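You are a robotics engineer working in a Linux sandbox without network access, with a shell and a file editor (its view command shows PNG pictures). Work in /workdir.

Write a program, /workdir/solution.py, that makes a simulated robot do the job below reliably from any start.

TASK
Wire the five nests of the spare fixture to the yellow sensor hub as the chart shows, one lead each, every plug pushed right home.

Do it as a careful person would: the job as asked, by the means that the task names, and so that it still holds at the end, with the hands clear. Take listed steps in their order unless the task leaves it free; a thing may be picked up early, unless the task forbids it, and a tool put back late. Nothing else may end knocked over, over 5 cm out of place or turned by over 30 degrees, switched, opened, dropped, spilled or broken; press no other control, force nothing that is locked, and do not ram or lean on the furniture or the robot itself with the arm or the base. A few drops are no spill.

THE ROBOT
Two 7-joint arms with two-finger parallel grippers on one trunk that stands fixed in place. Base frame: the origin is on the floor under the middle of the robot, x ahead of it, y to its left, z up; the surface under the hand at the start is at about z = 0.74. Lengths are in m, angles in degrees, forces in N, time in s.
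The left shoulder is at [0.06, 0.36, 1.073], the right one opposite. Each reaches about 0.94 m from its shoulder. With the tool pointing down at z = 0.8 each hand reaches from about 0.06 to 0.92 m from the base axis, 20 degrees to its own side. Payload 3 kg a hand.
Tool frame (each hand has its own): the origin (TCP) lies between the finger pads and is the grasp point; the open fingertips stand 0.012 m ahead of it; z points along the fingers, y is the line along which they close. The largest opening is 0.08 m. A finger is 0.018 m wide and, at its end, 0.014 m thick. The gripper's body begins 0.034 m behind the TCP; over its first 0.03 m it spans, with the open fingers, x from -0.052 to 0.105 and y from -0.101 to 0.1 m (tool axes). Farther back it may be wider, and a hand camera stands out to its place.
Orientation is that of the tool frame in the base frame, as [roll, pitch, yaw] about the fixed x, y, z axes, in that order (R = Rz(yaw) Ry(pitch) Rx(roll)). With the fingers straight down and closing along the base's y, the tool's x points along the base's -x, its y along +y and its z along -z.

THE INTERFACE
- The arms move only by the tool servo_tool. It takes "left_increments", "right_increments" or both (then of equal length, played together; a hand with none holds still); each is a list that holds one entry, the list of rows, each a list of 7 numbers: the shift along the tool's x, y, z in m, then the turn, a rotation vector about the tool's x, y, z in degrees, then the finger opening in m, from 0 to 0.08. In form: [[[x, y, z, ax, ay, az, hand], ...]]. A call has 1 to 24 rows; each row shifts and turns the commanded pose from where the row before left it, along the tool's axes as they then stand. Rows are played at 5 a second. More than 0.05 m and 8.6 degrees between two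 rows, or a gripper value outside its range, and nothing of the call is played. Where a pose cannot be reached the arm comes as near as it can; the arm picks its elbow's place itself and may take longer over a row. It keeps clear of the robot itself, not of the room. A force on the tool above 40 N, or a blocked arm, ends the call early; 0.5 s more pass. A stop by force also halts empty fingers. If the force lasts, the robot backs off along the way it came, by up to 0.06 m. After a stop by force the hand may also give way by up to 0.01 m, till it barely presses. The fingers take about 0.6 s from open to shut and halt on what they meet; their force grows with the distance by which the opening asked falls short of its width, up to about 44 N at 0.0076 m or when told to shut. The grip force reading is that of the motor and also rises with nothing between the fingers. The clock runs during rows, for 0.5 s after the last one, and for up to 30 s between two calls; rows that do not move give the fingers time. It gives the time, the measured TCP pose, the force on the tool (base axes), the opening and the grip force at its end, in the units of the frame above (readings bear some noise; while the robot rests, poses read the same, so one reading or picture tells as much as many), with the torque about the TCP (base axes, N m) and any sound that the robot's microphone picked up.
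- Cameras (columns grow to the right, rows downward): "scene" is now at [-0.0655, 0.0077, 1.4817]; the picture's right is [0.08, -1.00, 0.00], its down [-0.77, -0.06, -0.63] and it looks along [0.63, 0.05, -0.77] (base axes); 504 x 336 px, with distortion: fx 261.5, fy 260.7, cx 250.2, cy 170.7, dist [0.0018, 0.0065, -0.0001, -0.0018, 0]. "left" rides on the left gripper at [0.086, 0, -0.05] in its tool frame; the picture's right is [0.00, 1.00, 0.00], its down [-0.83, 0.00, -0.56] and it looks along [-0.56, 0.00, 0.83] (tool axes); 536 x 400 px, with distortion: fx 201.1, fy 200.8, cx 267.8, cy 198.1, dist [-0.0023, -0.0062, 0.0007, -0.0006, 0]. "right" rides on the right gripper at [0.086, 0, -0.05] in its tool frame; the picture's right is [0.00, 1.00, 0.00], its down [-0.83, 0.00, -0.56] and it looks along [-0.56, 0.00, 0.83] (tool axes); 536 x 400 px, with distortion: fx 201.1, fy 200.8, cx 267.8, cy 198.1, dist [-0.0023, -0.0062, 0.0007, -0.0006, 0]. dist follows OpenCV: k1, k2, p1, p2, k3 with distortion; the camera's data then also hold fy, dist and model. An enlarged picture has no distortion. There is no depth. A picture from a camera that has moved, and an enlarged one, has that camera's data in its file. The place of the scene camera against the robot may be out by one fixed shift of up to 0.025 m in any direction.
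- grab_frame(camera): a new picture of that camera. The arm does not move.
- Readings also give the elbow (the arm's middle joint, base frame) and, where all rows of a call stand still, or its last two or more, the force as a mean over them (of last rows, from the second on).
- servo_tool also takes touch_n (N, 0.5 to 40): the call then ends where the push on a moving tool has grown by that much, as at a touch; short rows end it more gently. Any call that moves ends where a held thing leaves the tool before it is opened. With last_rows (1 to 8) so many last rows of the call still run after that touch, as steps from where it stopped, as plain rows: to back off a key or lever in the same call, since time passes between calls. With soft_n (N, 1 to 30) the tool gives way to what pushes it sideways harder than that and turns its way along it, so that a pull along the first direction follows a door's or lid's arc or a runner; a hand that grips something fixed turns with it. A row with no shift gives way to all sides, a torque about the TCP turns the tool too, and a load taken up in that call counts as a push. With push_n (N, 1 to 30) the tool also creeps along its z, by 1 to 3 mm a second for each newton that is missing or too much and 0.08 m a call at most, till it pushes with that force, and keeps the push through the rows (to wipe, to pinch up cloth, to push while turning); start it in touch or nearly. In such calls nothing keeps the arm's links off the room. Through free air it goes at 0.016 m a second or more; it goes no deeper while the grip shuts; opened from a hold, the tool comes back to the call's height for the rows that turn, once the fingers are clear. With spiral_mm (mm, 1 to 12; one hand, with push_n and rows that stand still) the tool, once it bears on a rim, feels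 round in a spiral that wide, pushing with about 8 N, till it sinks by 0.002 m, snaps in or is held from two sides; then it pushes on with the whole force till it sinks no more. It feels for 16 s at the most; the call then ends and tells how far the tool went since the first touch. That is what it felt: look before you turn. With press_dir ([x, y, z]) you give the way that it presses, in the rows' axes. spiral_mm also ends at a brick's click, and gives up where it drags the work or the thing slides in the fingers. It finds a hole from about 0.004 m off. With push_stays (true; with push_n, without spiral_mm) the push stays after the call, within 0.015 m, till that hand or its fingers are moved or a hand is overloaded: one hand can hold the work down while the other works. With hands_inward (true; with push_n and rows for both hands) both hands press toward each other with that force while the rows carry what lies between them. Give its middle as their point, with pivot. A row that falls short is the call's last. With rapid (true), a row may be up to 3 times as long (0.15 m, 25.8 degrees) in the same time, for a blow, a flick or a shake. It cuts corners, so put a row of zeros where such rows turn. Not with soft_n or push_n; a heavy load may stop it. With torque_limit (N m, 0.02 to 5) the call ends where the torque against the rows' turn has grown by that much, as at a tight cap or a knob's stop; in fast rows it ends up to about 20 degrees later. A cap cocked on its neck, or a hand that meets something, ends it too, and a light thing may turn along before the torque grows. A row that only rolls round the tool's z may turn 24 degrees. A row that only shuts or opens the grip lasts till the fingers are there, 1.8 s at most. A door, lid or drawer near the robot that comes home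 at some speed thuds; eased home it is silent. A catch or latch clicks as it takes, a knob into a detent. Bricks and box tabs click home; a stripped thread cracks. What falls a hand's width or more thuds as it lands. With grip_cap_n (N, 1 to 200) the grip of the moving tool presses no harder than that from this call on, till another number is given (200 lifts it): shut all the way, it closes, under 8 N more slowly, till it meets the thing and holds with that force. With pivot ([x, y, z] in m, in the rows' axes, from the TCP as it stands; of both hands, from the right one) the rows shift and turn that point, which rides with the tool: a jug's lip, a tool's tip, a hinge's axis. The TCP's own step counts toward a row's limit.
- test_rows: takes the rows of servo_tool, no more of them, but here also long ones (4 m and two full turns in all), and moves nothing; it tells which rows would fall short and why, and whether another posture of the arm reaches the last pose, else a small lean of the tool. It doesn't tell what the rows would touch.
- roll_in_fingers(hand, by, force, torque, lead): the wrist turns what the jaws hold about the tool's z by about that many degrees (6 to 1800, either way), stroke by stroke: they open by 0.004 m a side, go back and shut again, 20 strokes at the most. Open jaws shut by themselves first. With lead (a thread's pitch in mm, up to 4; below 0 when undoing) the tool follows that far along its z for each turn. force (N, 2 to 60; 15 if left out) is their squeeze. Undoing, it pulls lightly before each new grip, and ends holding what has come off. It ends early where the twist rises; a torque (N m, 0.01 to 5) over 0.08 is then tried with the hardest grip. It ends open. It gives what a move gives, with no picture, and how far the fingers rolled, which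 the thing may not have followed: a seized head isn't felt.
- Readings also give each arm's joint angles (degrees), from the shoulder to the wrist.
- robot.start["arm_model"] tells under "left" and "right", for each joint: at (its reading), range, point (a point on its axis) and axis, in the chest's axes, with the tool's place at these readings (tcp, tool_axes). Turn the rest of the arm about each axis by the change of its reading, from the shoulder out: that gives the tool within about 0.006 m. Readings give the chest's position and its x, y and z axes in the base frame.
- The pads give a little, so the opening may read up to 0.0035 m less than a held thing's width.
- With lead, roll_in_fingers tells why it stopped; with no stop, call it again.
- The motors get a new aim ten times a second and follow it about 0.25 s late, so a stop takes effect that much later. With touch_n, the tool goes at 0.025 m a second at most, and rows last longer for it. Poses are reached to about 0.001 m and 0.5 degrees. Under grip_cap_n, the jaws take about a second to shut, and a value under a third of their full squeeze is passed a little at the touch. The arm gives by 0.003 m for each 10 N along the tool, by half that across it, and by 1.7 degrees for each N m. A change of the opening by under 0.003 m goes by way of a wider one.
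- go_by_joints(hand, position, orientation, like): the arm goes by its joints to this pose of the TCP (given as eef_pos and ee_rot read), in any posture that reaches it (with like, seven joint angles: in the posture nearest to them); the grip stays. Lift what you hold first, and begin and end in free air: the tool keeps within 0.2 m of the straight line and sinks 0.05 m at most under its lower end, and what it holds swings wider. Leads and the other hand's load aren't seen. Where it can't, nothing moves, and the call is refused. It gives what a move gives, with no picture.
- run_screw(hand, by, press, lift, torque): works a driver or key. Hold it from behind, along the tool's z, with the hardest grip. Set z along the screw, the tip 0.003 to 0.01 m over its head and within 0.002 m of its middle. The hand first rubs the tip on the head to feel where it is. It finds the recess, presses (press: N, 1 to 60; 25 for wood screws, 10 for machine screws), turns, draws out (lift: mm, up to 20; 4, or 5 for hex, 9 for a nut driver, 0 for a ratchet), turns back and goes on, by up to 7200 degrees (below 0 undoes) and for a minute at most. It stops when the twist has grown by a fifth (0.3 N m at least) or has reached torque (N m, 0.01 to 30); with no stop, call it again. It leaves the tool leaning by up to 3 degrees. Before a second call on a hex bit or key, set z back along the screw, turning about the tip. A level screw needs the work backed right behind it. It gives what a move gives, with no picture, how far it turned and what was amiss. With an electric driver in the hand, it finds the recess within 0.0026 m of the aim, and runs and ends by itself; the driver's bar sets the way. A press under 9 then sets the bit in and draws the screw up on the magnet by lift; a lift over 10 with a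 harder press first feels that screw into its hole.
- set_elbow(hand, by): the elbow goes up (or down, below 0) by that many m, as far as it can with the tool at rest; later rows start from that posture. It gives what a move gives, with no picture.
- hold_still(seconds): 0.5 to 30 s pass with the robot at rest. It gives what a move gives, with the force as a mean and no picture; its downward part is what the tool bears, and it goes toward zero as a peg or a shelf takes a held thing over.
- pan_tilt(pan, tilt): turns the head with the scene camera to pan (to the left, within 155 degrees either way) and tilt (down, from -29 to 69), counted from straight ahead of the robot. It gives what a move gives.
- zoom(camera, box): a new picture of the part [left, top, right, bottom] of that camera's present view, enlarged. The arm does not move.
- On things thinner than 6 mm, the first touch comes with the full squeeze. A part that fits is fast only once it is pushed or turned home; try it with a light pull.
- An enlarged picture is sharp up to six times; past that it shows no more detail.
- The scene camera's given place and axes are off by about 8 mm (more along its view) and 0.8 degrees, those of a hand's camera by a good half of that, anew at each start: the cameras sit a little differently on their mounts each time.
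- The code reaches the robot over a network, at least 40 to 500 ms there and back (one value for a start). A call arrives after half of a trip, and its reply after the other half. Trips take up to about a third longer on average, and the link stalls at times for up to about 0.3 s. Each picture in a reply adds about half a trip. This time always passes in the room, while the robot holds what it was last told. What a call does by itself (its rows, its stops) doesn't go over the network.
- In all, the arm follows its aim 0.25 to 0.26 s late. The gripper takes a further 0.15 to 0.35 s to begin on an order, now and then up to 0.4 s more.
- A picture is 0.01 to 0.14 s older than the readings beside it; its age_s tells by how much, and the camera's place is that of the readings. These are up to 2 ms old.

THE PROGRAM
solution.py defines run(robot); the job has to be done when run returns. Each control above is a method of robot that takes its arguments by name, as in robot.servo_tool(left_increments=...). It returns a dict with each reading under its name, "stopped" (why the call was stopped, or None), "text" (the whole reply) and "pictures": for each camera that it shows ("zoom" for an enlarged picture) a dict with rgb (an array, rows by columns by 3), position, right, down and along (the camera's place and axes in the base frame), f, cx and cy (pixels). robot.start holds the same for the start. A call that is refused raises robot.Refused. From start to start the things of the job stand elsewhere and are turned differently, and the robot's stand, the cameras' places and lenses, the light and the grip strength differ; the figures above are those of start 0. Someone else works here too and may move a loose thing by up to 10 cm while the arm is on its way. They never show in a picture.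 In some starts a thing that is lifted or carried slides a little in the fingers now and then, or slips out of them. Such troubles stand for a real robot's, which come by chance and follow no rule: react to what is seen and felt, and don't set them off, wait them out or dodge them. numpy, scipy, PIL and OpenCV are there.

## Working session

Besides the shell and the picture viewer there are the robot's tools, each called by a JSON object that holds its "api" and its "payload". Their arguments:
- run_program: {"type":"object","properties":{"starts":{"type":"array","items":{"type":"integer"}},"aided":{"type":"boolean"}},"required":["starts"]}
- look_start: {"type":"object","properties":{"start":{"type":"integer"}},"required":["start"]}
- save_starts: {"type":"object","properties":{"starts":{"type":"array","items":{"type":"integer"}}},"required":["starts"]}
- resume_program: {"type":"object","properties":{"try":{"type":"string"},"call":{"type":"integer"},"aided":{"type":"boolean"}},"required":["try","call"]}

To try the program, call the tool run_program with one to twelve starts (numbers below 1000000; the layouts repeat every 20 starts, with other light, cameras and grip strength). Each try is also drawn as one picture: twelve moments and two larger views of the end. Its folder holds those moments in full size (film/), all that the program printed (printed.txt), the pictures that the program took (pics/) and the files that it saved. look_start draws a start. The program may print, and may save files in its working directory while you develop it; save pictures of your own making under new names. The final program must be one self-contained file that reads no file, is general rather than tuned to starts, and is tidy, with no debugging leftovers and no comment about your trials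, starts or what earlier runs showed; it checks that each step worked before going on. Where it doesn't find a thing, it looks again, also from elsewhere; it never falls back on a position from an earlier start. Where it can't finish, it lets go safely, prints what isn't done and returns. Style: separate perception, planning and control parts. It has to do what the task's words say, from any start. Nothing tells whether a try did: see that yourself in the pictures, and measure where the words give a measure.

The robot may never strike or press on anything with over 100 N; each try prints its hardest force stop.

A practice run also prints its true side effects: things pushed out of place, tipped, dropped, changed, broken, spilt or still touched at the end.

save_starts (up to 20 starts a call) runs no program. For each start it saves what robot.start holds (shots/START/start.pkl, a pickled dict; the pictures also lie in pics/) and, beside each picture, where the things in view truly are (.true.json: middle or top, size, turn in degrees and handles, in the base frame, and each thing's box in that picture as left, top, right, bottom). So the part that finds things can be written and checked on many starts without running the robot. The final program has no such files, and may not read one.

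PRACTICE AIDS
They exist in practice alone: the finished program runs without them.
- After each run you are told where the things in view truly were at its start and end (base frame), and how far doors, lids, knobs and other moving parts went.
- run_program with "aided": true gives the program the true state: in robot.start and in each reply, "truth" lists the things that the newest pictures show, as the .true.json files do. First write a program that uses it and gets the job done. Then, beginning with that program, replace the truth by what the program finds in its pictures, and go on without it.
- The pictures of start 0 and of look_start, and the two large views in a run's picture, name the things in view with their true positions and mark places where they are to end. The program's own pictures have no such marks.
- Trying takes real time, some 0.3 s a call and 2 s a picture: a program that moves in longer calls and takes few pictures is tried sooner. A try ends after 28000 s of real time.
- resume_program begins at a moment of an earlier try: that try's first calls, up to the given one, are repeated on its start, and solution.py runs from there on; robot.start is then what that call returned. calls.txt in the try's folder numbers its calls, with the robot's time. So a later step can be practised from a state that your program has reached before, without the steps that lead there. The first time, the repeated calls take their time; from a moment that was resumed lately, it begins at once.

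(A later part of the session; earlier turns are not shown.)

{"api": "run_program", "payload": {"starts": [80,85,86,87,89,92,94,96,102,109,113,111], "aided": true}}

```text
start 80: the program ran to its end; ended at 1996 s after 851 calls; force stops 0; side effects: none; picture: runs/025_start80/film.png
truly, at the start (base frame, m): sensor lead middle [0.559, 0.531, 0.743]; sensor plug middle [0.706, 0.467, 0.747], turned -119.0 degrees; sensor plug middle [0.636, 0.464, 0.747], turned -119.0 degrees; sensor lead middle [0.446, 0.417, 0.743]; sensor plug middle [0.604, 0.398, 0.747], turned -102.0 degrees; sensor plug middle [0.538, 0.376, 0.747], turned -102.0 degrees; sensor lead middle [0.497, 0.335, 0.743]; sensor plug middle [0.656, 0.313, 0.747], turned -103.0 degrees; sensor plug middle [0.589, 0.292, 0.747], turned -103.0 degrees; sensor lead middle [0.613, -0.274, 0.743]; sensor plug middle [0.727, -0.17, 0.747], turned -52.0 degrees; sensor plug middle [0.702, -0.235, 0.747], turned -52.0 degrees; sensor lead middle [0.488, -0.316, 0.743]; sensor plug middle [0.626, -0.396, 0.747], turned -126.0 degrees; sensor plug middle [0.556, -0.391, 0.747], turned -126.0 degrees; wiring chart middle [0.862, 0.099, 0.873], turned -71.0 degrees
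truly, at the end (base frame, m): sensor lead middle [0.423, -0.03, 0.823]; sensor plug middle [0.518, -0.083, 0.79], turned 146.0 degrees; sensor plug middle [0.433, 0.075, 0.79], turned -56.0 degrees; sensor lead middle [0.515, -0.089, 0.847]; sensor plug middle [0.518, 0.01, 0.791], turned -172.0 degrees; sensor plug middle [0.433, -0.088, 0.79], turned -55.0 degrees; sensor lead middle [0.451, 0.098, 0.837]; sensor plug middle [0.433, -0.034, 0.79], turned -77.0 degrees; sensor plug middle [0.518, 0.196, 0.79], turned -146.0 degrees; sensor lead middle [0.518, -0.058, 0.866]; sensor plug middle [0.519, -0.176, 0.79], turned 176.0 degrees; sensor plug middle [0.434, 0.02, 0.79], turned 12.0 degrees; sensor lead middle [0.463, 0.171, 0.838]; sensor plug middle [0.433, 0.128, 0.79], turned -146.0 degrees; sensor plug middle [0.518, 0.103, 0.79], turned 12.0 degrees
nest 1 to hub D: from close by, the plug is gone or has no room round it
nest 1 to hub D: from close by, the plug is gone or has no room round it
nest 1 to hub D: from close by, the plug is gone or has no room round it
nest 1 to hub D: from close by, the plug is gone or has no room round it
nest 1 to hub D: the lead has slipped out
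nest 5 to hub C: a move ended early: stopped in row 8 (right hand): the held thing left the tool; the commanded pose is now the measured one
All five leads are wired.

start 85: the program ran to its end; ended at 1412 s after 685 calls; force stops 0; side effects: none; picture: runs/025_start85/film.png
truly, at the start (base frame, m): sensor lead middle [0.498, 0.277, 0.744]; sensor plug middle [0.64, 0.349, 0.747], turned -67.0 degrees; sensor plug middle [0.599, 0.292, 0.747], turned -70.0 degrees; sensor lead middle [0.684, 0.233, 0.743]; sensor plug middle [0.843, 0.252, 0.747], turned -89.0 degrees; sensor plug middle [0.784, 0.215, 0.747], turned -89.0 degrees; sensor lead middle [0.505, 0.188, 0.743]; sensor plug middle [0.66, 0.149, 0.747], turned -109.0 degrees; sensor plug middle [0.592, 0.136, 0.747], turned -110.0 degrees; sensor lead middle [0.557, -0.468, 0.743]; sensor plug middle [0.7, -0.398, 0.747], turned -69.0 degrees; sensor plug middle [0.657, -0.453, 0.747], turned -69.0 degrees; sensor lead middle [0.629, -0.525, 0.743]; sensor plug middle [0.769, -0.449, 0.747], turned -67.0 degrees; sensor plug middle [0.728, -0.506, 0.747], turned -67.0 degrees
truly, at the end (base frame, m): sensor lead middle [0.613, -0.09, 0.867]; sensor plug middle [0.618, 0.046, 0.79], turned 174.0 degrees; sensor plug middle [0.533, -0.184, 0.79], turned -56.0 degrees; sensor lead middle [0.544, -0.251, 0.869]; sensor plug middle [0.618, -0.326, 0.79], turned 128.0 degrees; sensor plug middle [0.534, -0.13, 0.79], turned -34.0 degrees; sensor lead middle [0.533, -0.183, 0.827]; sensor plug middle [0.618, -0.233, 0.79], turned 145.0 degrees; sensor plug middle [0.533, -0.075, 0.79], turned -55.0 degrees; sensor lead middle [0.623, 0.01, 0.826]; sensor plug middle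 [0.533, -0.022, 0.79], turned -141.0 degrees; sensor plug middle [0.618, -0.047, 0.79], turned 12.0 degrees; sensor lead middle [0.57, -0.249, 0.876]; sensor plug middle [0.618, -0.14, 0.79], turned -147.0 degrees; sensor plug middle [0.533, -0.238, 0.79], turned -170.0 degrees
nest 1 to hub D: a move ended early: stopped in row 17 (right hand): the held thing left the tool; the commanded pose is now the measured one
All five leads are wired.

start 86: the program ran to its end; ended at 1445 s after 666 calls; force stops 0; side effects: none; picture: runs/025_start86/film.png
truly, at the start (base frame, m): sensor lead middle [0.509, 0.463, 0.743]; sensor plug middle [0.668, 0.476, 0.747], turned -91.0 degrees; sensor plug middle [0.608, 0.441, 0.747], turned -91.0 degrees; sensor lead middle [0.402, 0.38, 0.743]; sensor plug middle [0.559, 0.407, 0.747], turned -86.0 degrees; sensor plug middle [0.502, 0.366, 0.747], turned -86.0 degrees; sensor lead middle [0.507, 0.28, 0.743]; sensor plug middle [0.643, 0.341, 0.747], turned -57.0 degrees; sensor plug middle [0.614, 0.291, 0.747], turned -58.0 degrees; sensor lead middle [0.465, -0.273, 0.743]; sensor plug middle [0.62, -0.237, 0.747], turned -82.0 degrees; sensor plug middle [0.566, -0.28, 0.747], turned -82.0 degrees; sensor lead middle [0.535, -0.401, 0.743]; sensor plug middle [0.683, -0.341, 0.747], turned -73.0 degrees; sensor plug middle [0.636, -0.393, 0.747], turned -73.0 degrees; wiring chart middle [0.845, -0.077, 0.873], turned -107.0 degrees
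truly, at the end (base frame, m): sensor lead middle [0.436, -0.103, 0.85]; sensor plug middle [0.518, -0.176, 0.79], turned 142.0 degrees; sensor plug middle [0.434, 0.02, 0.79], turned -45.0 degrees; sensor lead middle [0.49, 0.175, 0.862]; sensor plug middle [0.433, 0.128, 0.79], turned -53.0 degrees; sensor plug middle [0.518, 0.104, 0.79], turned 145.0 degrees; sensor lead middle [0.513, -0.087, 0.844]; sensor plug middle [0.518, 0.009, 0.791], turned -171.0 degrees; sensor plug middle [0.434, -0.088, 0.791], turned -49.0 degrees; sensor lead middle [0.501, 0.057, 0.867]; sensor plug middle [0.518, 0.195, 0.79], turned 31.0 degrees; sensor plug middle [0.433, -0.034, 0.79], turned -112.0 degrees; sensor lead middle [0.521, 0.022, 0.853]; sensor plug middle [0.433, 0.074, 0.79], turned -145.0 degrees; sensor plug middle [0.518, -0.083, 0.79], turned 13.0 degrees
All five leads are wired.

start 87: the program ran to its end; ended at 1327 s after 647 calls; force stops 0; side effects: none; picture: runs/025_start87/film.png
truly, at the start (base frame, m): sensor lead middle [0.549, 0.463, 0.743]; sensor plug middle [0.706, 0.495, 0.747], turned -84.0 degrees; sensor plug middle [0.65, 0.453, 0.747], turned -84.0 degrees; sensor lead middle [0.611, 0.343, 0.743]; sensor plug middle [0.748, 0.424, 0.747], turned -65.0 degrees; sensor plug middle [0.709, 0.366, 0.747], turned -65.0 degrees; sensor lead middle [0.686, 0.306, 0.746]; sensor plug middle [0.836, 0.348, 0.747], turned -74.0 degrees; sensor plug middle [0.788, 0.296, 0.747], turned -74.0 degrees; sensor lead middle [0.59, -0.18, 0.749]; sensor plug middle [0.725, -0.256, 0.747], turned -120.0 degrees; sensor plug middle [0.655, -0.257, 0.747], turned -120.0 degrees; sensor lead middle [0.638, -0.36,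 0.743]; sensor plug middle [0.797, -0.365, 0.747], turned -97.0 degrees; sensor plug middle [0.733, -0.393, 0.747], turned -97.0 degrees
truly, at the end (base frame, m): sensor lead middle [0.584, -0.104, 0.853]; sensor plug middle [0.668, -0.176, 0.79], turned 144.0 degrees; sensor plug middle [0.583, 0.02, 0.79], turned -54.0 degrees; sensor lead middle [0.686, 0.096, 0.863]; sensor plug middle [0.583, 0.128, 0.79], turned -12.0 degrees; sensor plug middle [0.668, 0.103, 0.79], turned -35.0 degrees; sensor lead middle [0.661, 0.064, 0.866]; sensor plug middle [0.668, 0.196, 0.79], turned 142.0 degrees; sensor plug middle [0.583, -0.034, 0.79], turned -12.0 degrees; sensor lead middle [0.566, -0.016, 0.802]; sensor plug middle [0.668, -0.083, 0.79], turned 11.0 degrees; sensor plug middle [0.583, 0.074, 0.79], turned -133.0 degrees; sensor lead middle [0.681, -0.051, 0.813]; sensor plug middle [0.583, -0.088, 0.79], turned -169.0 degrees; sensor plug middle [0.668, 0.01, 0.79], turned -142.0 degrees
All five leads are wired.

start 89: the program ran to its end; ended at 1411 s after 671 calls; force stops 0; side effects: none; picture: runs/025_start89/film.png
truly, at the start (base frame, m): sensor lead middle [0.457, 0.335, 0.743]; sensor plug middle [0.617, 0.345, 0.747], turned -92.0 degrees; sensor plug middle [0.556, 0.311, 0.747], turned -92.0 degrees; sensor lead middle [0.54, 0.325, 0.747]; sensor plug middle [0.675, 0.248, 0.747], turned -119.0 degrees; sensor plug middle [0.604, 0.246, 0.747], turned -119.0 degrees; sensor lead middle [0.49, 0.192, 0.743]; sensor plug middle [0.65, 0.187, 0.747], turned -97.0 degrees; sensor plug middle [0.586, 0.159, 0.747], turned -97.0 degrees; sensor lead middle [0.442, -0.322, 0.743]; sensor plug middle [0.586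, -0.392, 0.747], turned -121.0 degrees; sensor plug middle [0.516, -0.392, 0.747], turned -121.0 degrees; sensor lead middle [0.443, -0.562, 0.743]; sensor plug middle [0.586, -0.489, 0.747], turned -69.0 degrees; sensor plug middle [0.543, -0.545, 0.747], turned -69.0 degrees
truly, at the end (base frame, m): sensor lead middle [0.56, -0.208, 0.857]; sensor plug middle [0.484, -0.13, 0.791], turned -57.0 degrees; sensor plug middle [0.568, -0.326, 0.79], turned 147.0 degrees; sensor lead middle [0.474, -0.05, 0.805]; sensor plug middle [0.484, -0.185, 0.79], turned -55.0 degrees; sensor plug middle [0.568, 0.046, 0.79], turned -146.0 degrees; sensor lead middle [0.492, -0.085, 0.814]; sensor plug middle [0.568, -0.047, 0.79], turned 127.0 degrees; sensor plug middle [0.483, -0.022, 0.79], turned -31.0 degrees; sensor lead middle [0.551, -0.221, 0.847]; sensor plug middle [0.568, -0.14, 0.79], turned -144.0 degrees; sensor plug middle [0.483, -0.238, 0.79], turned -170.0 degrees; sensor lead middle [0.476, -0.163, 0.805]; sensor plug middle [0.568, -0.233, 0.79], turned 13.0 degrees; sensor plug middle [0.484, -0.075, 0.79], turned -144.0 degrees
All five leads are wired.

start 92: the program ran to its end; ended at 1344 s after 648 calls; force stops 0; side effects: none; picture: runs/025_start92/film.png
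truly, at the start (base frame, m): sensor lead middle [0.554, 0.378, 0.743]; sensor plug middle [0.709, 0.417, 0.747], turned -81.0 degrees; sensor plug middle [0.655, 0.372, 0.747], turned -81.0 degrees; sensor lead middle [0.707, 0.287, 0.743]; sensor plug middle [0.867, 0.299, 0.747], turned -91.0 degrees; sensor plug middle [0.806, 0.264, 0.747], turned -91.0 degrees; sensor lead middle [0.448, 0.269, 0.743]; sensor plug middle [0.604, 0.236, 0.747], turned -107.0 degrees; sensor plug middle [0.536, 0.219, 0.747], turned -107.0 degrees; sensor lead middle [0.526, -0.349, 0.743]; sensor plug middle [0.679, -0.3, 0.747], turned -78.0 degrees; sensor plug middle [0.628, -0.348, 0.747], turned -78.0 degrees; sensor lead middle [0.642, -0.285, 0.758]; sensor plug middle [0.78, -0.361, 0.747], turned -125.0 degrees; sensor plug middle [0.711, -0.356, 0.747], turned -125.0 degrees
truly, at the end (base frame, m): sensor lead middle [0.535, -0.151, 0.859]; sensor plug middle [0.618, -0.226, 0.79], turned 145.0 degrees; sensor plug middle [0.533, -0.03, 0.79], turned -51.0 degrees; sensor lead middle [0.523, -0.077, 0.818]; sensor plug middle [0.618, -0.132, 0.79], turned 146.0 degrees; sensor plug middle [0.533, 0.025, 0.79], turned -53.0 degrees; sensor lead middle [0.527, -0.047, 0.802]; sensor plug middle [0.533, -0.138, 0.79], turned -53.0 degrees; sensor plug middle [0.618, -0.04, 0.79], turned -152.0 degrees; sensor lead middle [0.602, 0.009, 0.862]; sensor plug middle [0.618, 0.146, 0.79], turned 34.0 degrees; sensor plug middle [0.534, -0.083, 0.79], turned -125.0 degrees; sensor lead middle [0.52, 0.026, 0.808]; sensor plug middle [0.618, 0.053, 0.79], turned -11.0 degrees; sensor plug middle [0.533, 0.078, 0.79], turned -100.0 degrees
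All five leads are wired.

start 94: the program ran to its end; ended at 2676 s after 1318 calls; force stops 0; side effects: none; picture: runs/025_start94/film.png
truly, at the start (base frame, m): sensor lead middle [0.562, 0.363, 0.743]; sensor plug middle [0.722, 0.358, 0.747], turned -97.0 degrees; sensor plug middle [0.658, 0.329, 0.747], turned -97.0 degrees; sensor lead middle [0.464, 0.301, 0.743]; sensor plug middle [0.623, 0.286, 0.747], turned -101.0 degrees; sensor plug middle [0.557, 0.261, 0.747], turned -101.0 degrees; sensor lead middle [0.548, 0.231, 0.743]; sensor plug middle [0.706, 0.255, 0.747], turned -90.0 degrees; sensor plug middle [0.647, 0.219, 0.747], turned -90.0 degrees; sensor lead middle [0.515, -0.335, 0.743]; sensor plug middle [0.674, -0.347, 0.747], turned -100.0 degrees; sensor plug middle [0.609, -0.372, 0.747], turned -100.0 degrees; sensor lead middle [0.51, -0.419, 0.743]; sensor plug middle [0.669, -0.436, 0.747], turned -101.0 degrees; sensor plug middle [0.603, -0.46, 0.747], turned -101.0 degrees; wiring chart middle [0.902, -0.197, 0.873], turned -73.0 degrees
truly, at the end (base frame, m): sensor lead middle [0.471, -0.007, 0.818]; sensor plug middle [0.568, 0.096, 0.79], turned 157.0 degrees; sensor plug middle [0.483, -0.134, 0.79], turned 79.0 degrees; sensor lead middle [0.538, 0.333, 0.76]; sensor plug middle [0.7, 0.3, 0.748], turned 110.0 degrees; sensor plug middle [0.41, 0.346, 0.748], turned -14.0 degrees; sensor lead middle [0.554, -0.182, 0.821]; sensor plug middle [0.568, -0.089, 0.79], turned 168.0 degrees; sensor plug middle [0.483, -0.188, 0.79], turned -35.0 degrees; sensor lead middle [0.574, -0.084, 0.872]; sensor plug middle [0.483, -0.026, 0.79], turned -167.0 degrees; sensor plug middle [0.568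, -0.183, 0.79], turned 35.0 degrees; sensor lead middle [0.472, -0.019, 0.813]; sensor plug middle [0.568, 0.003, 0.79], turned 12.0 degrees; sensor plug middle [0.483, 0.028, 0.79], turned -138.0 degrees
nest 2 to hub A: a move ended early: stopped in row 1 (left hand): the held thing left the tool; the commanded pose is now the measured one
nest 2 to hub A: the caught plug does not lie well in the fingers
nest 2 to hub A: from close by, no plug is seen to hang still
nest 2 to hub A: from close by, no plug is seen to hang still
nest 4 to hub B: a move ended early: stopped in row 20 (right hand): the held thing left the tool; the commanded pose is now the measured one
nest 4 to hub B: the caught plug does not lie well in the fingers
nest 4 to hub B: the caught plug does not lie well in the fingers
nest 4 to hub B: the plug has shifted in the fingers
nest 4 to hub B: from close by, no plug is seen to hang still
nest 4 to hub B: from close by, no plug is seen to hang still
nest 4 to hub B: from close by, no plug is seen to hang still
nest 4 to hub B: the hand touched something above the table
nest 1 to hub D: the caught plug does not lie well in the fingers
nest 5 to hub C: the caught plug does not lie well in the fingers
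nest 5 to hub C: the caught plug does not lie well in the fingers
nest 5 to hub C: the caught plug does not lie well in the fingers
nest 5 to hub C: the caught plug does not lie well in the fingers
nest 5 to hub C: no plug hangs at the station
nest 5 to hub C: from close by, no plug is seen to hang still
nest 5 to hub C: the caught plug does not lie well in the fingers
Giving up, as too many steps have failed. Not done: nest 5 to hub C.

start 96: the program ran to its end; ended at 1541 s after 719 calls; force stops 0; side effects: none; picture: runs/025_start96/film.png
truly, at the start (base frame, m): sensor lead middle [0.402, 0.323, 0.743]; sensor plug middle [0.559, 0.351, 0.747], turned -85.0 degrees; sensor plug middle [0.502, 0.31, 0.747], turned -85.0 degrees; sensor lead middle [0.459, 0.21, 0.743]; sensor plug middle [0.615, 0.243, 0.747], turned -83.0 degrees; sensor plug middle [0.56, 0.2, 0.747], turned -83.0 degrees; sensor lead middle [0.49, 0.152, 0.743]; sensor plug middle [0.65, 0.158, 0.747], turned -93.0 degrees; sensor plug middle [0.588, 0.125, 0.747], turned -93.0 degrees; sensor lead middle [0.428, -0.388, 0.748]; sensor plug middle [0.568, -0.386, 0.747], turned -115.0 degrees; sensor plug middle [0.498, -0.391, 0.747], turned -119.0 degrees; sensor lead middle [0.5, -0.452, 0.745]; sensor plug middle [0.659, -0.469, 0.747], turned -101.0 degrees; sensor plug middle [0.593, -0.492, 0.747], turned -102.0 degrees; wiring chart middle [0.84, -0.084, 0.873], turned -85.0 degrees
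truly, at the end (base frame, m): sensor lead middle [0.425, -0.179, 0.823]; sensor plug middle [0.518, -0.233, 0.79], turned 144.0 degrees; sensor plug middle [0.433, -0.076, 0.79], turned -46.0 degrees; sensor lead middle [0.438, -0.15, 0.809]; sensor plug middle [0.433, -0.238, 0.79], turned -52.0 degrees; sensor plug middle [0.518, -0.14, 0.79], turned -166.0 degrees; sensor lead middle [0.509, -0.093, 0.851]; sensor plug middle [0.518, 0.046, 0.79], turned 165.0 degrees; sensor plug middle [0.433, -0.184, 0.79], turned -30.0 degrees; sensor lead middle [0.456, -0.255, 0.885]; sensor plug middle [0.432, -0.13, 0.791], turned -32.0 degrees; sensor plug middle [0.518, -0.326, 0.79], turned -172.0 degrees; sensor lead middle [0.422, -0.07, 0.811]; sensor plug middle [0.518, -0.047, 0.79], turned 12.0 degrees; sensor plug middle [0.434, -0.021, 0.79], turned -124.0 degrees
nest 5 to hub C: from close by, no plug is seen to hang still
nest 5 to hub C: a move ended early: out of reach
All five leads are wired.

start 102: the program ran to its end; ended at 2084 s after 1020 calls; force stops 0; side effects: none; picture: runs/025_start102/film.png
truly, at the start (base frame, m): sensor lead middle [0.71, 0.384, 0.743]; sensor plug middle [0.866, 0.415, 0.747], turned -81.0 degrees; sensor plug middle [0.812, 0.37, 0.747], turned -81.0 degrees; sensor lead middle [0.503, 0.33, 0.743]; sensor plug middle [0.662, 0.347, 0.747], turned -89.0 degrees; sensor plug middle [0.602, 0.31, 0.747], turned -89.0 degrees; sensor lead middle [0.664, 0.337, 0.748]; sensor plug middle [0.811, 0.293, 0.747], turned -104.0 degrees; sensor plug middle [0.744, 0.272, 0.747], turned -104.0 degrees; sensor lead middle [0.701, -0.253, 0.743]; sensor plug middle [0.842, -0.184, 0.747],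 turned -74.0 degrees; sensor plug middle [0.794, -0.234, 0.747], turned -74.0 degrees; sensor lead middle [0.604, -0.237, 0.747]; sensor plug middle [0.753, -0.289, 0.747], turned -113.0 degrees; sensor plug middle [0.684, -0.299, 0.747], turned -113.0 degrees
truly, at the end (base frame, m): sensor lead middle [0.53, -0.029, 0.821]; sensor plug middle [0.618, -0.083, 0.79], turned 134.0 degrees; sensor plug middle [0.533, 0.074, 0.79], turned -36.0 degrees; sensor lead middle [0.622, 0.081, 0.822]; sensor plug middle [0.533, 0.128, 0.79], turned -1.0 degrees; sensor plug middle [0.618, 0.103, 0.79], turned -50.0 degrees; sensor lead middle [0.62, -0.055, 0.881]; sensor plug middle [0.533, 0.02, 0.79], turned -55.0 degrees; sensor plug middle [0.617, -0.176, 0.79], turned -86.0 degrees; sensor lead middle [0.544, 0.102, 0.845]; sensor plug middle [0.533, -0.034, 0.79], turned -32.0 degrees; sensor plug middle [0.618, 0.196, 0.79], turned 168.0 degrees; sensor lead middle [0.562, 0.026, 0.823]; sensor plug middle [0.533, -0.088, 0.79], turned -102.0 degrees; sensor plug middle [0.618, 0.01, 0.79], turned 33.0 degrees
nest 4 to hub B: the caught plug does not lie well in the fingers
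nest 4 to hub B: the caught plug does not lie well in the fingers
nest 4 to hub B: the caught plug does not lie well in the fingers
nest 1 to hub D: the caught plug does not lie well in the fingers
nest 1 to hub D: the caught plug does not lie well in the fingers
nest 1 to hub D: the caught plug does not lie well in the fingers
nest 1 to hub D: the caught plug does not lie well in the fingers
nest 1 to hub D: a move ended early: stopped in row 1 (left hand): the held thing left the tool; the commanded pose is now the measured one
nest 5 to hub C: the plug has shifted in the fingers
All five leads are wired.

start 109: the program ran to its end; ended at 1362 s after 676 calls; force stops 0; side effects: none; picture: runs/025_start109/film.png
truly, at the start (base frame, m): sensor lead middle [0.458, 0.334, 0.743]; sensor plug middle [0.617, 0.345, 0.747], turned -92.0 degrees; sensor plug middle [0.556, 0.311, 0.747], turned -92.0 degrees; sensor lead middle [0.54, 0.325, 0.747]; sensor plug middle [0.675, 0.248, 0.747], turned -119.0 degrees; sensor plug middle [0.605, 0.246, 0.747], turned -119.0 degrees; sensor lead middle [0.49, 0.192, 0.743]; sensor plug middle [0.65, 0.187, 0.747], turned -97.0 degrees; sensor plug middle [0.586, 0.159, 0.747], turned -97.0 degrees; sensor lead middle [0.442, -0.322, 0.743]; sensor plug middle [0.585, -0.393, 0.747], turned -122.0 degrees; sensor plug middle [0.515, -0.392, 0.747], turned -122.0 degrees; sensor lead middle [0.443, -0.562, 0.743]; sensor plug middle [0.586, -0.49, 0.747], turned -69.0 degrees; sensor plug middle [0.543, -0.545, 0.747], turned -69.0 degrees
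truly, at the end (base frame, m): sensor lead middle [0.557, -0.209, 0.869]; sensor plug middle [0.483, -0.13, 0.79], turned -57.0 degrees; sensor plug middle [0.568, -0.326, 0.79], turned 146.0 degrees; sensor lead middle [0.568, -0.095, 0.882]; sensor plug middle [0.568, 0.046, 0.79], turned 148.0 degrees; sensor plug middle [0.483, -0.184, 0.79], turned -53.0 degrees; sensor lead middle [0.541, 0.022, 0.854]; sensor plug middle [0.483, -0.022, 0.79], turned -54.0 degrees; sensor plug middle [0.568, -0.047, 0.79], turned 149.0 degrees; sensor lead middle [0.532, -0.226, 0.905]; sensor plug middle [0.568, -0.14, 0.79], turned -140.0 degrees; sensor plug middle [0.483, -0.238, 0.79], turned -169.0 degrees; sensor lead middle [0.53, -0.123, 0.903]; sensor plug middle [0.568, -0.233, 0.79], turned 12.0 degrees; sensor plug middle [0.483, -0.076, 0.79], turned -146.0 degrees
nest 1 to hub D: the caught plug has slid in the fingers
All five leads are wired.

start 113: the program ran to its end; ended at 1475 s after 656 calls; force stops 0; side effects: none; picture: runs/025_start113/film.png
truly, at the start (base frame, m): sensor lead middle [0.665, 0.337, 0.743]; sensor plug middle [0.815, 0.392, 0.747], turned -76.0 degrees; sensor plug middle [0.766, 0.342, 0.747], turned -76.0 degrees; sensor lead middle [0.541, 0.299, 0.744]; sensor plug middle [0.701, 0.297, 0.748], turned -94.0 degrees; sensor plug middle [0.638, 0.268, 0.747], turned -96.0 degrees; sensor lead middle [0.701, 0.197, 0.743]; sensor plug middle [0.84, 0.261, 0.747], turned -60.0 degrees; sensor plug middle [0.806, 0.2, 0.747], turned -60.0 degrees; sensor lead middle [0.546, -0.312, 0.743]; sensor plug middle [0.703, -0.344, 0.747], turned -113.0 degrees; sensor plug middle [0.633, -0.354,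 0.747], turned -113.0 degrees; sensor lead middle [0.641, -0.5, 0.743]; sensor plug middle [0.783, -0.427, 0.747], turned -68.0 degrees; sensor plug middle [0.741, -0.483, 0.747], turned -68.0 degrees; wiring chart middle [0.958, -0.143, 0.873], turned -71.0 degrees
truly, at the end (base frame, m): sensor lead middle [0.608, -0.159, 0.87]; sensor plug middle [0.533, -0.08, 0.79], turned -57.0 degrees; sensor plug middle [0.618, -0.276, 0.79], turned 144.0 degrees; sensor lead middle [0.523, -0.131, 0.827]; sensor plug middle [0.618, -0.183, 0.79], turned 144.0 degrees; sensor plug middle [0.533, -0.025, 0.79], turned -38.0 degrees; sensor lead middle [0.625, -0.157, 0.827]; sensor plug middle [0.533, -0.187, 0.79], turned -47.0 degrees; sensor plug middle [0.619, -0.09, 0.79], turned 27.0 degrees; sensor lead middle [0.599, -0.039, 0.855]; sensor plug middle [0.618, 0.096, 0.79], turned 9.0 degrees; sensor plug middle [0.533, -0.134, 0.79], turned -103.0 degrees; sensor lead middle [0.522, -0.019, 0.811]; sensor plug middle [0.618, 0.003, 0.79], turned 11.0 degrees; sensor plug middle [0.533, 0.028, 0.79], turned -143.0 degrees
All five leads are wired.

start 111: the program ran to its end; ended at 1504 s after 705 calls; force stops 0; side effects: none; picture: runs/025_start111/film.png
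truly, at the start (base frame, m): sensor lead middle [0.589, 0.373, 0.743]; sensor plug middle [0.745, 0.339, 0.747], turned -108.0 degrees; sensor plug middle [0.677, 0.323, 0.747], turned -108.0 degrees; sensor lead middle [0.493, 0.306, 0.743]; sensor plug middle [0.636, 0.235, 0.747], turned -122.0 degrees; sensor plug middle [0.566, 0.236, 0.747], turned -122.0 degrees; sensor lead middle [0.705, 0.239, 0.743]; sensor plug middle [0.852, 0.177, 0.747], turned -118.0 degrees; sensor plug middle [0.782, 0.174, 0.747], turned -118.0 degrees; sensor lead middle [0.645, -0.42, 0.743]; sensor plug middle [0.804, -0.416, 0.747], turned -94.0 degrees; sensor plug middle [0.742, -0.448, 0.747], turned -94.0 degrees; sensor lead middle [0.49, -0.596, 0.743]; sensor plug middle [0.617, -0.5, 0.747], turned -58.0 degrees; sensor plug middle [0.585, -0.562, 0.747], turned -58.0 degrees; wiring chart middle [0.921, -0.153, 0.873], turned -83.0 degrees
truly, at the end (base frame, m): sensor lead middle [0.539, -0.253, 0.846]; sensor plug middle [0.619, -0.326, 0.79], turned 134.0 degrees; sensor plug middle [0.533, -0.13, 0.79], turned -36.0 degrees; sensor lead middle [0.611, -0.127, 0.861]; sensor plug middle [0.533, -0.076, 0.79], turned -55.0 degrees; sensor plug middle [0.618, -0.233, 0.79], turned 148.0 degrees; sensor lead middle [0.628, -0.206, 0.826]; sensor plug middle [0.533, -0.238, 0.79], turned -34.0 degrees; sensor plug middle [0.619, -0.141, 0.79], turned 11.0 degrees; sensor lead middle [0.567, -0.086, 0.803]; sensor plug middle [0.533, -0.022, 0.79], turned 77.0 degrees; sensor plug middle [0.618, -0.047, 0.79], turned 13.0 degrees; sensor lead middle [0.541, -0.043, 0.823]; sensor plug middle [0.534, -0.183, 0.79], turned -123.0 degrees; sensor plug middle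 [0.618, 0.045, 0.79], turned 38.0 degrees
nest 2 to hub A: a move ended early: stopped in row 14 (left hand): the held thing left the tool; the commanded pose is now the measured one
nest 4 to hub B: a move ended early: stopped in row 14 (right hand): the held thing left the tool; the commanded pose is now the measured one
All five leads are wired.
```

```bash
cd /workdir; grep -B1 -A0 "PRINT" runs/025_start94/log.txt | grep -v "^--" | cut -c1-150 | sed "s/'//g" | grep PRINT -n | head -0; grep -n "HELD\|PRINT\|exp\[\|lay_down/put_down/grip\|close_on_table/grip\|hand_over/grip.* g2\|heard: [tp]" runs/025_start94/log.txt | cut -c1-140 | sed -e "s/'//g" -e 's/ J\[.*//' -e 's/^[0-9]*://' | sed -n '8,140p'
```

```text
 HELD 0134 right [5.2, -0.0, 16.2] slant 24.9 tilt 2 true [4.9, -0.2, 16.6] tilt 1
#169 t353.6 pick/take_plug/close_on_table/grip  L3 [614,286,752] F[1,0,1] g13.5
 HANG 0180 [543.4, 251.8, 977.7] err[0.4, 4.7, -1.3] ax[-0.01, -0.09] exp[550.3, 245.7, 974.4] 
 HELD 0192 right [5.1, 0.3, 13.7] slant 27.7 tilt 10 true [4.8, -0.0, 14.5] tilt 10
#196 t423.2 hand_over/grip  L3 [482,244,1078] F[-1,0,0] g25.7
 HANG 0202 [490.6, 263.7, 1032.6] err[0.6, -6.3, -2.4] ax[-0.03, 0.04] exp[482.4, 244.6, 1055.5] 
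 HELD 0214 left [3.9, 0.4, 10.3] slant 21.6 tilt 12 true [2.0, -0.3, 10.6] tilt 13
PRINT nest 2 to hub A: a move ended early: stopped in row 1 (left hand): the held thing left the tool; the commanded pose is now the mea
 HANG 0230 [522.3, 277.0, 1015.6] err[1.2, -6.0, -3.4] ax[-0.04, 0.07] exp[482.4, 244.6, 1055.5] 
 HELD 0242 left [12.6, -0.7, 9.6] slant 33.3 tilt 13 true [-26.3, -0.7, 24.6] tilt 4
PRINT nest 2 to hub A: the caught plug does not lie well in the fingers
 HANG 0252 [506.1, 337.0, 1056.5] err[-17.6, 54.1, 38.5] ax[0.27, 0.12] exp[482.4, 244.6, 1055.5] 
PRINT nest 2 to hub A: from close by, no plug is seen to hang still
 HANG 0266 [503.2, 340.9, 1056.1] err[-20.6, 58.0, 38.2] ax[0.25, 0.1] exp[482.4, 244.6, 1055.5] 
PRINT nest 2 to hub A: from close by, no plug is seen to hang still
#287 t592.7 lay_down/put_down/grip  R3 [471,-512,782] F[1,0,0] g30.0
#306 t631.8 pick/take_plug/close_on_table/grip  R3 [660,-436,753] F[0,0,0] g13.8
 HANG 0317 [551.8, -257.8, 978.1] err[-0.2, -7.7, -1.9] ax[0.03, 0.03] exp[550.3, -245.7, 974.4] 
 HELD 0329 left [7.2, 0.4, 9.8] slant 26.9 tilt 12 true [5.1, -0.0, 10.2] tilt 12
#333 t702.5 hand_over/grip  R3 [520,-214,1078] F[0,0,0] g25.9
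 HANG 0339 [512.5, -206.1, 1065.3] err[0.4, 3.8, -0.7] ax[-0.06, -0.01] exp[519.1, -213.8, 1055.5] 
 HELD 0351 right [3.2, 0.2, 14.9] slant 24.0 tilt 11 true [2.5, 0.3, 15.0] tilt 10
 HELD 0363 right [3.4, 0.2, 14.8] slant 24.4 tilt 1 true [2.7, 0.5, 15.6] tilt 1
 HELD 0389 left [6.8, 0.5, 10.0] slant 26.1 tilt 1 true [5.2, 0.2, 11.2] tilt 2
#421 t879.7 pick/take_plug/close_on_table/grip  L3 [649,330,753] F[1,0,0] g14.1
 HANG 0432 [551.8, 253.4, 979.5] err[0.8, 3.3, -1.5] ax[-0.01, -0.08] exp[550.3, 245.7, 974.4] 
 HELD 0444 right [7.9, 0.2, 12.0] slant 28.6 tilt 10 true [7.1, 0.5, 11.8] tilt 10
   TEXT heard: thud
PRINT nest 4 to hub B: a move ended early: stopped in row 20 (right hand): the held thing left the tool; the commanded pose is now the m
 HANG 0457 [534.5, 270.7, 976.9] err[-2.6, 7.7, -1.1] ax[-0.07, -0.03] exp[550.3, 245.7, 974.4] 
 HELD 0479 right [5.0, 0.1, 11.8] slant 27.2 tilt 12 true [3.8, 0.0, 11.8] tilt 11
#483 t1008.9 hand_over/grip  L3 [485,246,1078] F[0,0,1] g25.9
 HANG 0489 [474.7, 248.7, 1046.5] err[-0.4, -8.2, -1.5] ax[-0.07, 0.07] exp[482.4, 244.6, 1055.5] 
 HELD 0505 left [12.1, 0.4, 8.1] slant 34.9 tilt 16 true [8.9, -0.2, 9.1] tilt 16
PRINT nest 4 to hub B: the caught plug does not lie well in the fingers
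 HANG 0517 [477.8, 255.5, 1046.5] err[2.8, -11.4, -0.5] ax[-0.01, 0.05] exp[482.4, 244.6, 1055.5] 
 HELD 0529 left [-7.2, 0.6, 11.8] slant 32.9 tilt 9 true [-7.5, -0.4, 11.0] tilt 12
PRINT nest 4 to hub B: the caught plug does not lie well in the fingers
 HANG 0536 [482.4, 253.2, 1046.3] err[3.4, -12.9, -0.7] ax[0.02, -0.07] exp[482.4, 244.6, 1055.5] 
 HELD 0550 left [-1.7, 0.6, 11.7] slant 35.7 tilt 12 true [-2.1, -0.3, 11.3] tilt 14
 HELD 0560 right [3.2, 0.1, 14.3] slant 23.1 tilt 4 true [1.8, -0.3, 14.2] tilt 4
 HELD 0586 left [-1.7, 0.5, 11.6] slant 37.4 tilt 8 true [-2.2, -0.3, 11.4] tilt 11
PRINT nest 4 to hub B: the plug has shifted in the fingers
   TEXT heard: pop
 HELD 0599 right [6.4, -0.1, 11.5] slant 25.4 tilt 3 true [4.6, 0.2, 11.9] tilt 2
#604 t1225.0 hand_over/grip  L3 [482,246,1078] F[0,0,-1] g26.3
 HANG 0616 [503.6, 323.8, 1049.0] err[48.3, -76.3, 15.1] ax[-0.25, -0.08] exp[482.4, 244.6, 1055.5] 
PRINT nest 4 to hub B: from close by, no plug is seen to hang still
 HANG 0635 [503.9, 322.9, 1048.9] err[48.7, -79.2, 15.9] ax[-0.26, -0.08] exp[482.4, 244.6, 1055.5] 
PRINT nest 4 to hub B: from close by, no plug is seen to hang still
 HANG 0649 [504.7, 317.2, 1047.8] err[51.3, -88.9, 9.8] ax[-0.36, -0.11] exp[482.4, 244.6, 1055.5] 
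PRINT nest 4 to hub B: from close by, no plug is seen to hang still
#670 t1334.3 lay_down/put_down/grip  R3 [469,-512,771] F[0,0,0] g29.9
PRINT nest 4 to hub B: the hand touched something above the table
#705 t1407.4 pick/take_plug/close_on_table/grip  R3 [599,-374,758] F[0,1,0] g13.6
 HANG 0716 [552.8, -244.2, 976.4] err[-0.2, -7.2, -0.6] ax[0.03, 0.01] exp[550.3, -245.7, 974.4] 
 HELD 0728 left [5.3, 0.8, 13.4] slant 26.3 tilt 11 true [4.6, -0.2, 14.2] tilt 11
#732 t1477.8 hand_over/grip  R3 [522,-216,1078] F[-1,0,0] g25.5
 HANG 0738 [514.6, -212.7, 1045.8] err[2.6, 7.3, -1.2] ax[-0.07, 0.04] exp[519.1, -213.8, 1055.5] 
 HELD 0766 right [5.3, 0.2, 11.8] slant 27.1 tilt 11 true [4.4, 0.1, 12.6] tilt 11
 HELD 0778 right [5.5, 0.2, 11.7] slant 27.1 tilt 1 true [4.2, 0.4, 12.5] tilt 1
 HELD 0804 left [5.3, 0.6, 13.4] slant 26.2 tilt 1 true [4.3, -0.1, 13.7] tilt 1
#846 t1686.5 pick/take_plug/close_on_table/grip  R3 [641,-379,757] F[1,0,0] g13.7
 HANG 0857 [552.2, -257.8, 980.6] err[6.7, -20.6, -6.3] ax[0.48, 0.13] exp[550.3, -245.7, 974.4] 
 HELD 0869 left [1.9, 0.4, 8.3] slant 22.3 tilt 36 true [1.6, -0.2, 8.3] tilt 35
#873 t1757.0 hand_over/grip  R3 [482,-244,1077] F[1,0,0] g25.7
 HANG 0879 [542.1, -283.2, 999.4] err[2.9, 6.7, -4.6] ax[-0.23, -0.02] exp[482.4, -244.6, 1055.5] 
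 HELD 0891 right [-1.9, -0.1, 18.0] slant 28.8 tilt 12 true [-2.4, 0.1, 18.0] tilt 12
PRINT nest 1 to hub D: the caught plug does not lie well in the fingers
 HANG 0909 [527.4, -250.9, 983.5] err[1.1, 27.1, -20.5] ax[-0.21, -0.01] exp[482.4, -244.6, 1055.5] 
 HELD 0921 right [1.1, 0.0, 10.9] slant 28.2 tilt 13 true [0.8, -0.4, 11.4] tilt 13
 HELD 0931 left [2.0, 0.6, 8.1] slant 22.5 tilt 0 true [1.5, -0.3, 8.7] tilt 1
 HELD 0959 right [1.3, -0.0, 10.9] slant 28.7 tilt 0 true [0.0, 0.4, 11.1] tilt 1
#994 t1982.9 pick/take_plug/close_on_table/grip  R3 [474,-539,754] F[-1,-1,0] g13.9
 HANG 1008 [579.3, -254.0, 984.6] err[0.3, -3.9, -1.4] ax[0.02, 0.11] exp[550.3, -245.7, 974.4] 
 HELD 1020 left [9.9, 0.4, 13.3] slant 29.9 tilt 12 true [8.5, -0.3, 13.2] tilt 12
#1024 t2067.3 hand_over/grip  R3 [517,-216,1078] F[0,-1,0] g26.2
 HANG 1030 [523.9, -199.3, 1058.6] err[5.8, 19.7, -2.4] ax[-0.07, 0.05] exp[519.1, -213.8, 1055.5] 
 HELD 1042 right [6.2, 0.1, 7.5] slant 43.0 tilt 23 true [7.8, -0.3, 5.6] tilt 27
PRINT nest 5 to hub C: the caught plug does not lie well in the fingers
 HANG 1051 [520.5, -215.3, 1059.4] err[0.5, 2.5, -0.6] ax[-0.05, -0.13] exp[519.1, -213.8, 1145.5] 
 HELD 1063 right [5.6, 0.1, 9.1] slant 45.5 tilt 22 true [8.0, 0.3, 6.7] tilt 26
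PRINT nest 5 to hub C: the caught plug does not lie well in the fingers
 HANG 1070 [522.5, -185.1, 1057.9] err[2.4, 32.9, -2.1] ax[-0.14, -0.01] exp[519.1, -213.8, 1055.5] 
 HELD 1082 right [6.8, 0.1, 4.9] slant 49.2 tilt 22 true [9.7, 0.3, 3.0] tilt 26
PRINT nest 5 to hub C: the caught plug does not lie well in the fingers
#1096 t2197.4 lay_down/put_down/grip  L3 [475,348,779] F[1,0,0] g30.0
#1115 t2235.1 pick/take_plug/close_on_table/grip  L3 [816,264,754] F[-1,0,-1] g14.0
 HANG 1126 [594.4, 322.3, 999.4] err[25.5, 70.3, -4.6] ax[0.04, 0.07] exp[550.3, 245.7, 974.4] 
 HELD 1138 right [18.5, 0.7, 5.1] slant 60.3 tilt 38 true [20.3, 0.3, 3.7] tilt 41
PRINT nest 5 to hub C: the caught plug does not lie well in the fingers
   TEXT heard: thud, thud, thud
PRINT nest 5 to hub C: no plug hangs at the station
#1201 t2406.9 pick/lay_out_anew/close_on_table/grip  R3 [528,-282,813] F[1,0,0] g3.4
#1212 t2452.5 pick/lay_out_anew/lay_down/put_down/grip  R3 [471,-509,851] F[0,-1,0] g30.5
#1233 t2492.9 pick/take_plug/close_on_table/grip  R3 [611,-517,758] F[-1,0,1] g13.8
 HANG 1245 [575.0, -256.3, 1000.8] err[-1.2, 2.8, -1.2] ax[-0.19, 0.14] exp[550.3, -245.7, 974.4] 
 HELD 1257 left [3.0, 0.7, 17.1] slant 25.9 tilt 18 true [2.2, -0.2, 18.1] tilt 17
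#1261 t2566.4 hand_over/grip  R3 [520,-215,1081] F[0,1,0] g25.9
 HANG 1267 [537.3, -183.3, 944.4] err[-30.2, -0.4, 153.5] ax[0.51, -0.14] exp[519.1, -213.8, 1057.9] 
PRINT nest 5 to hub C: from close by, no plug is seen to hang still
 HANG 1287 [527.7, -243.2, 1032.7] err[0.4, 12.8, -2.3] ax[-0.25, -0.02] exp[519.1, -213.8, 1055.5] 
 HELD 1299 right [9.3, -0.1, 5.7] slant 51.2 tilt 27 true [5.6, 0.2, 6.8] tilt 26
PRINT nest 5 to hub C: the caught plug does not lie well in the fingers
PRINT Giving up, as too many steps have failed. Not done: nest 5 to hub C.
#1313 t2662.4 let_go/lay_down/put_down/grip  L3 [468,350,784] F[0,0,1] g29.9
```

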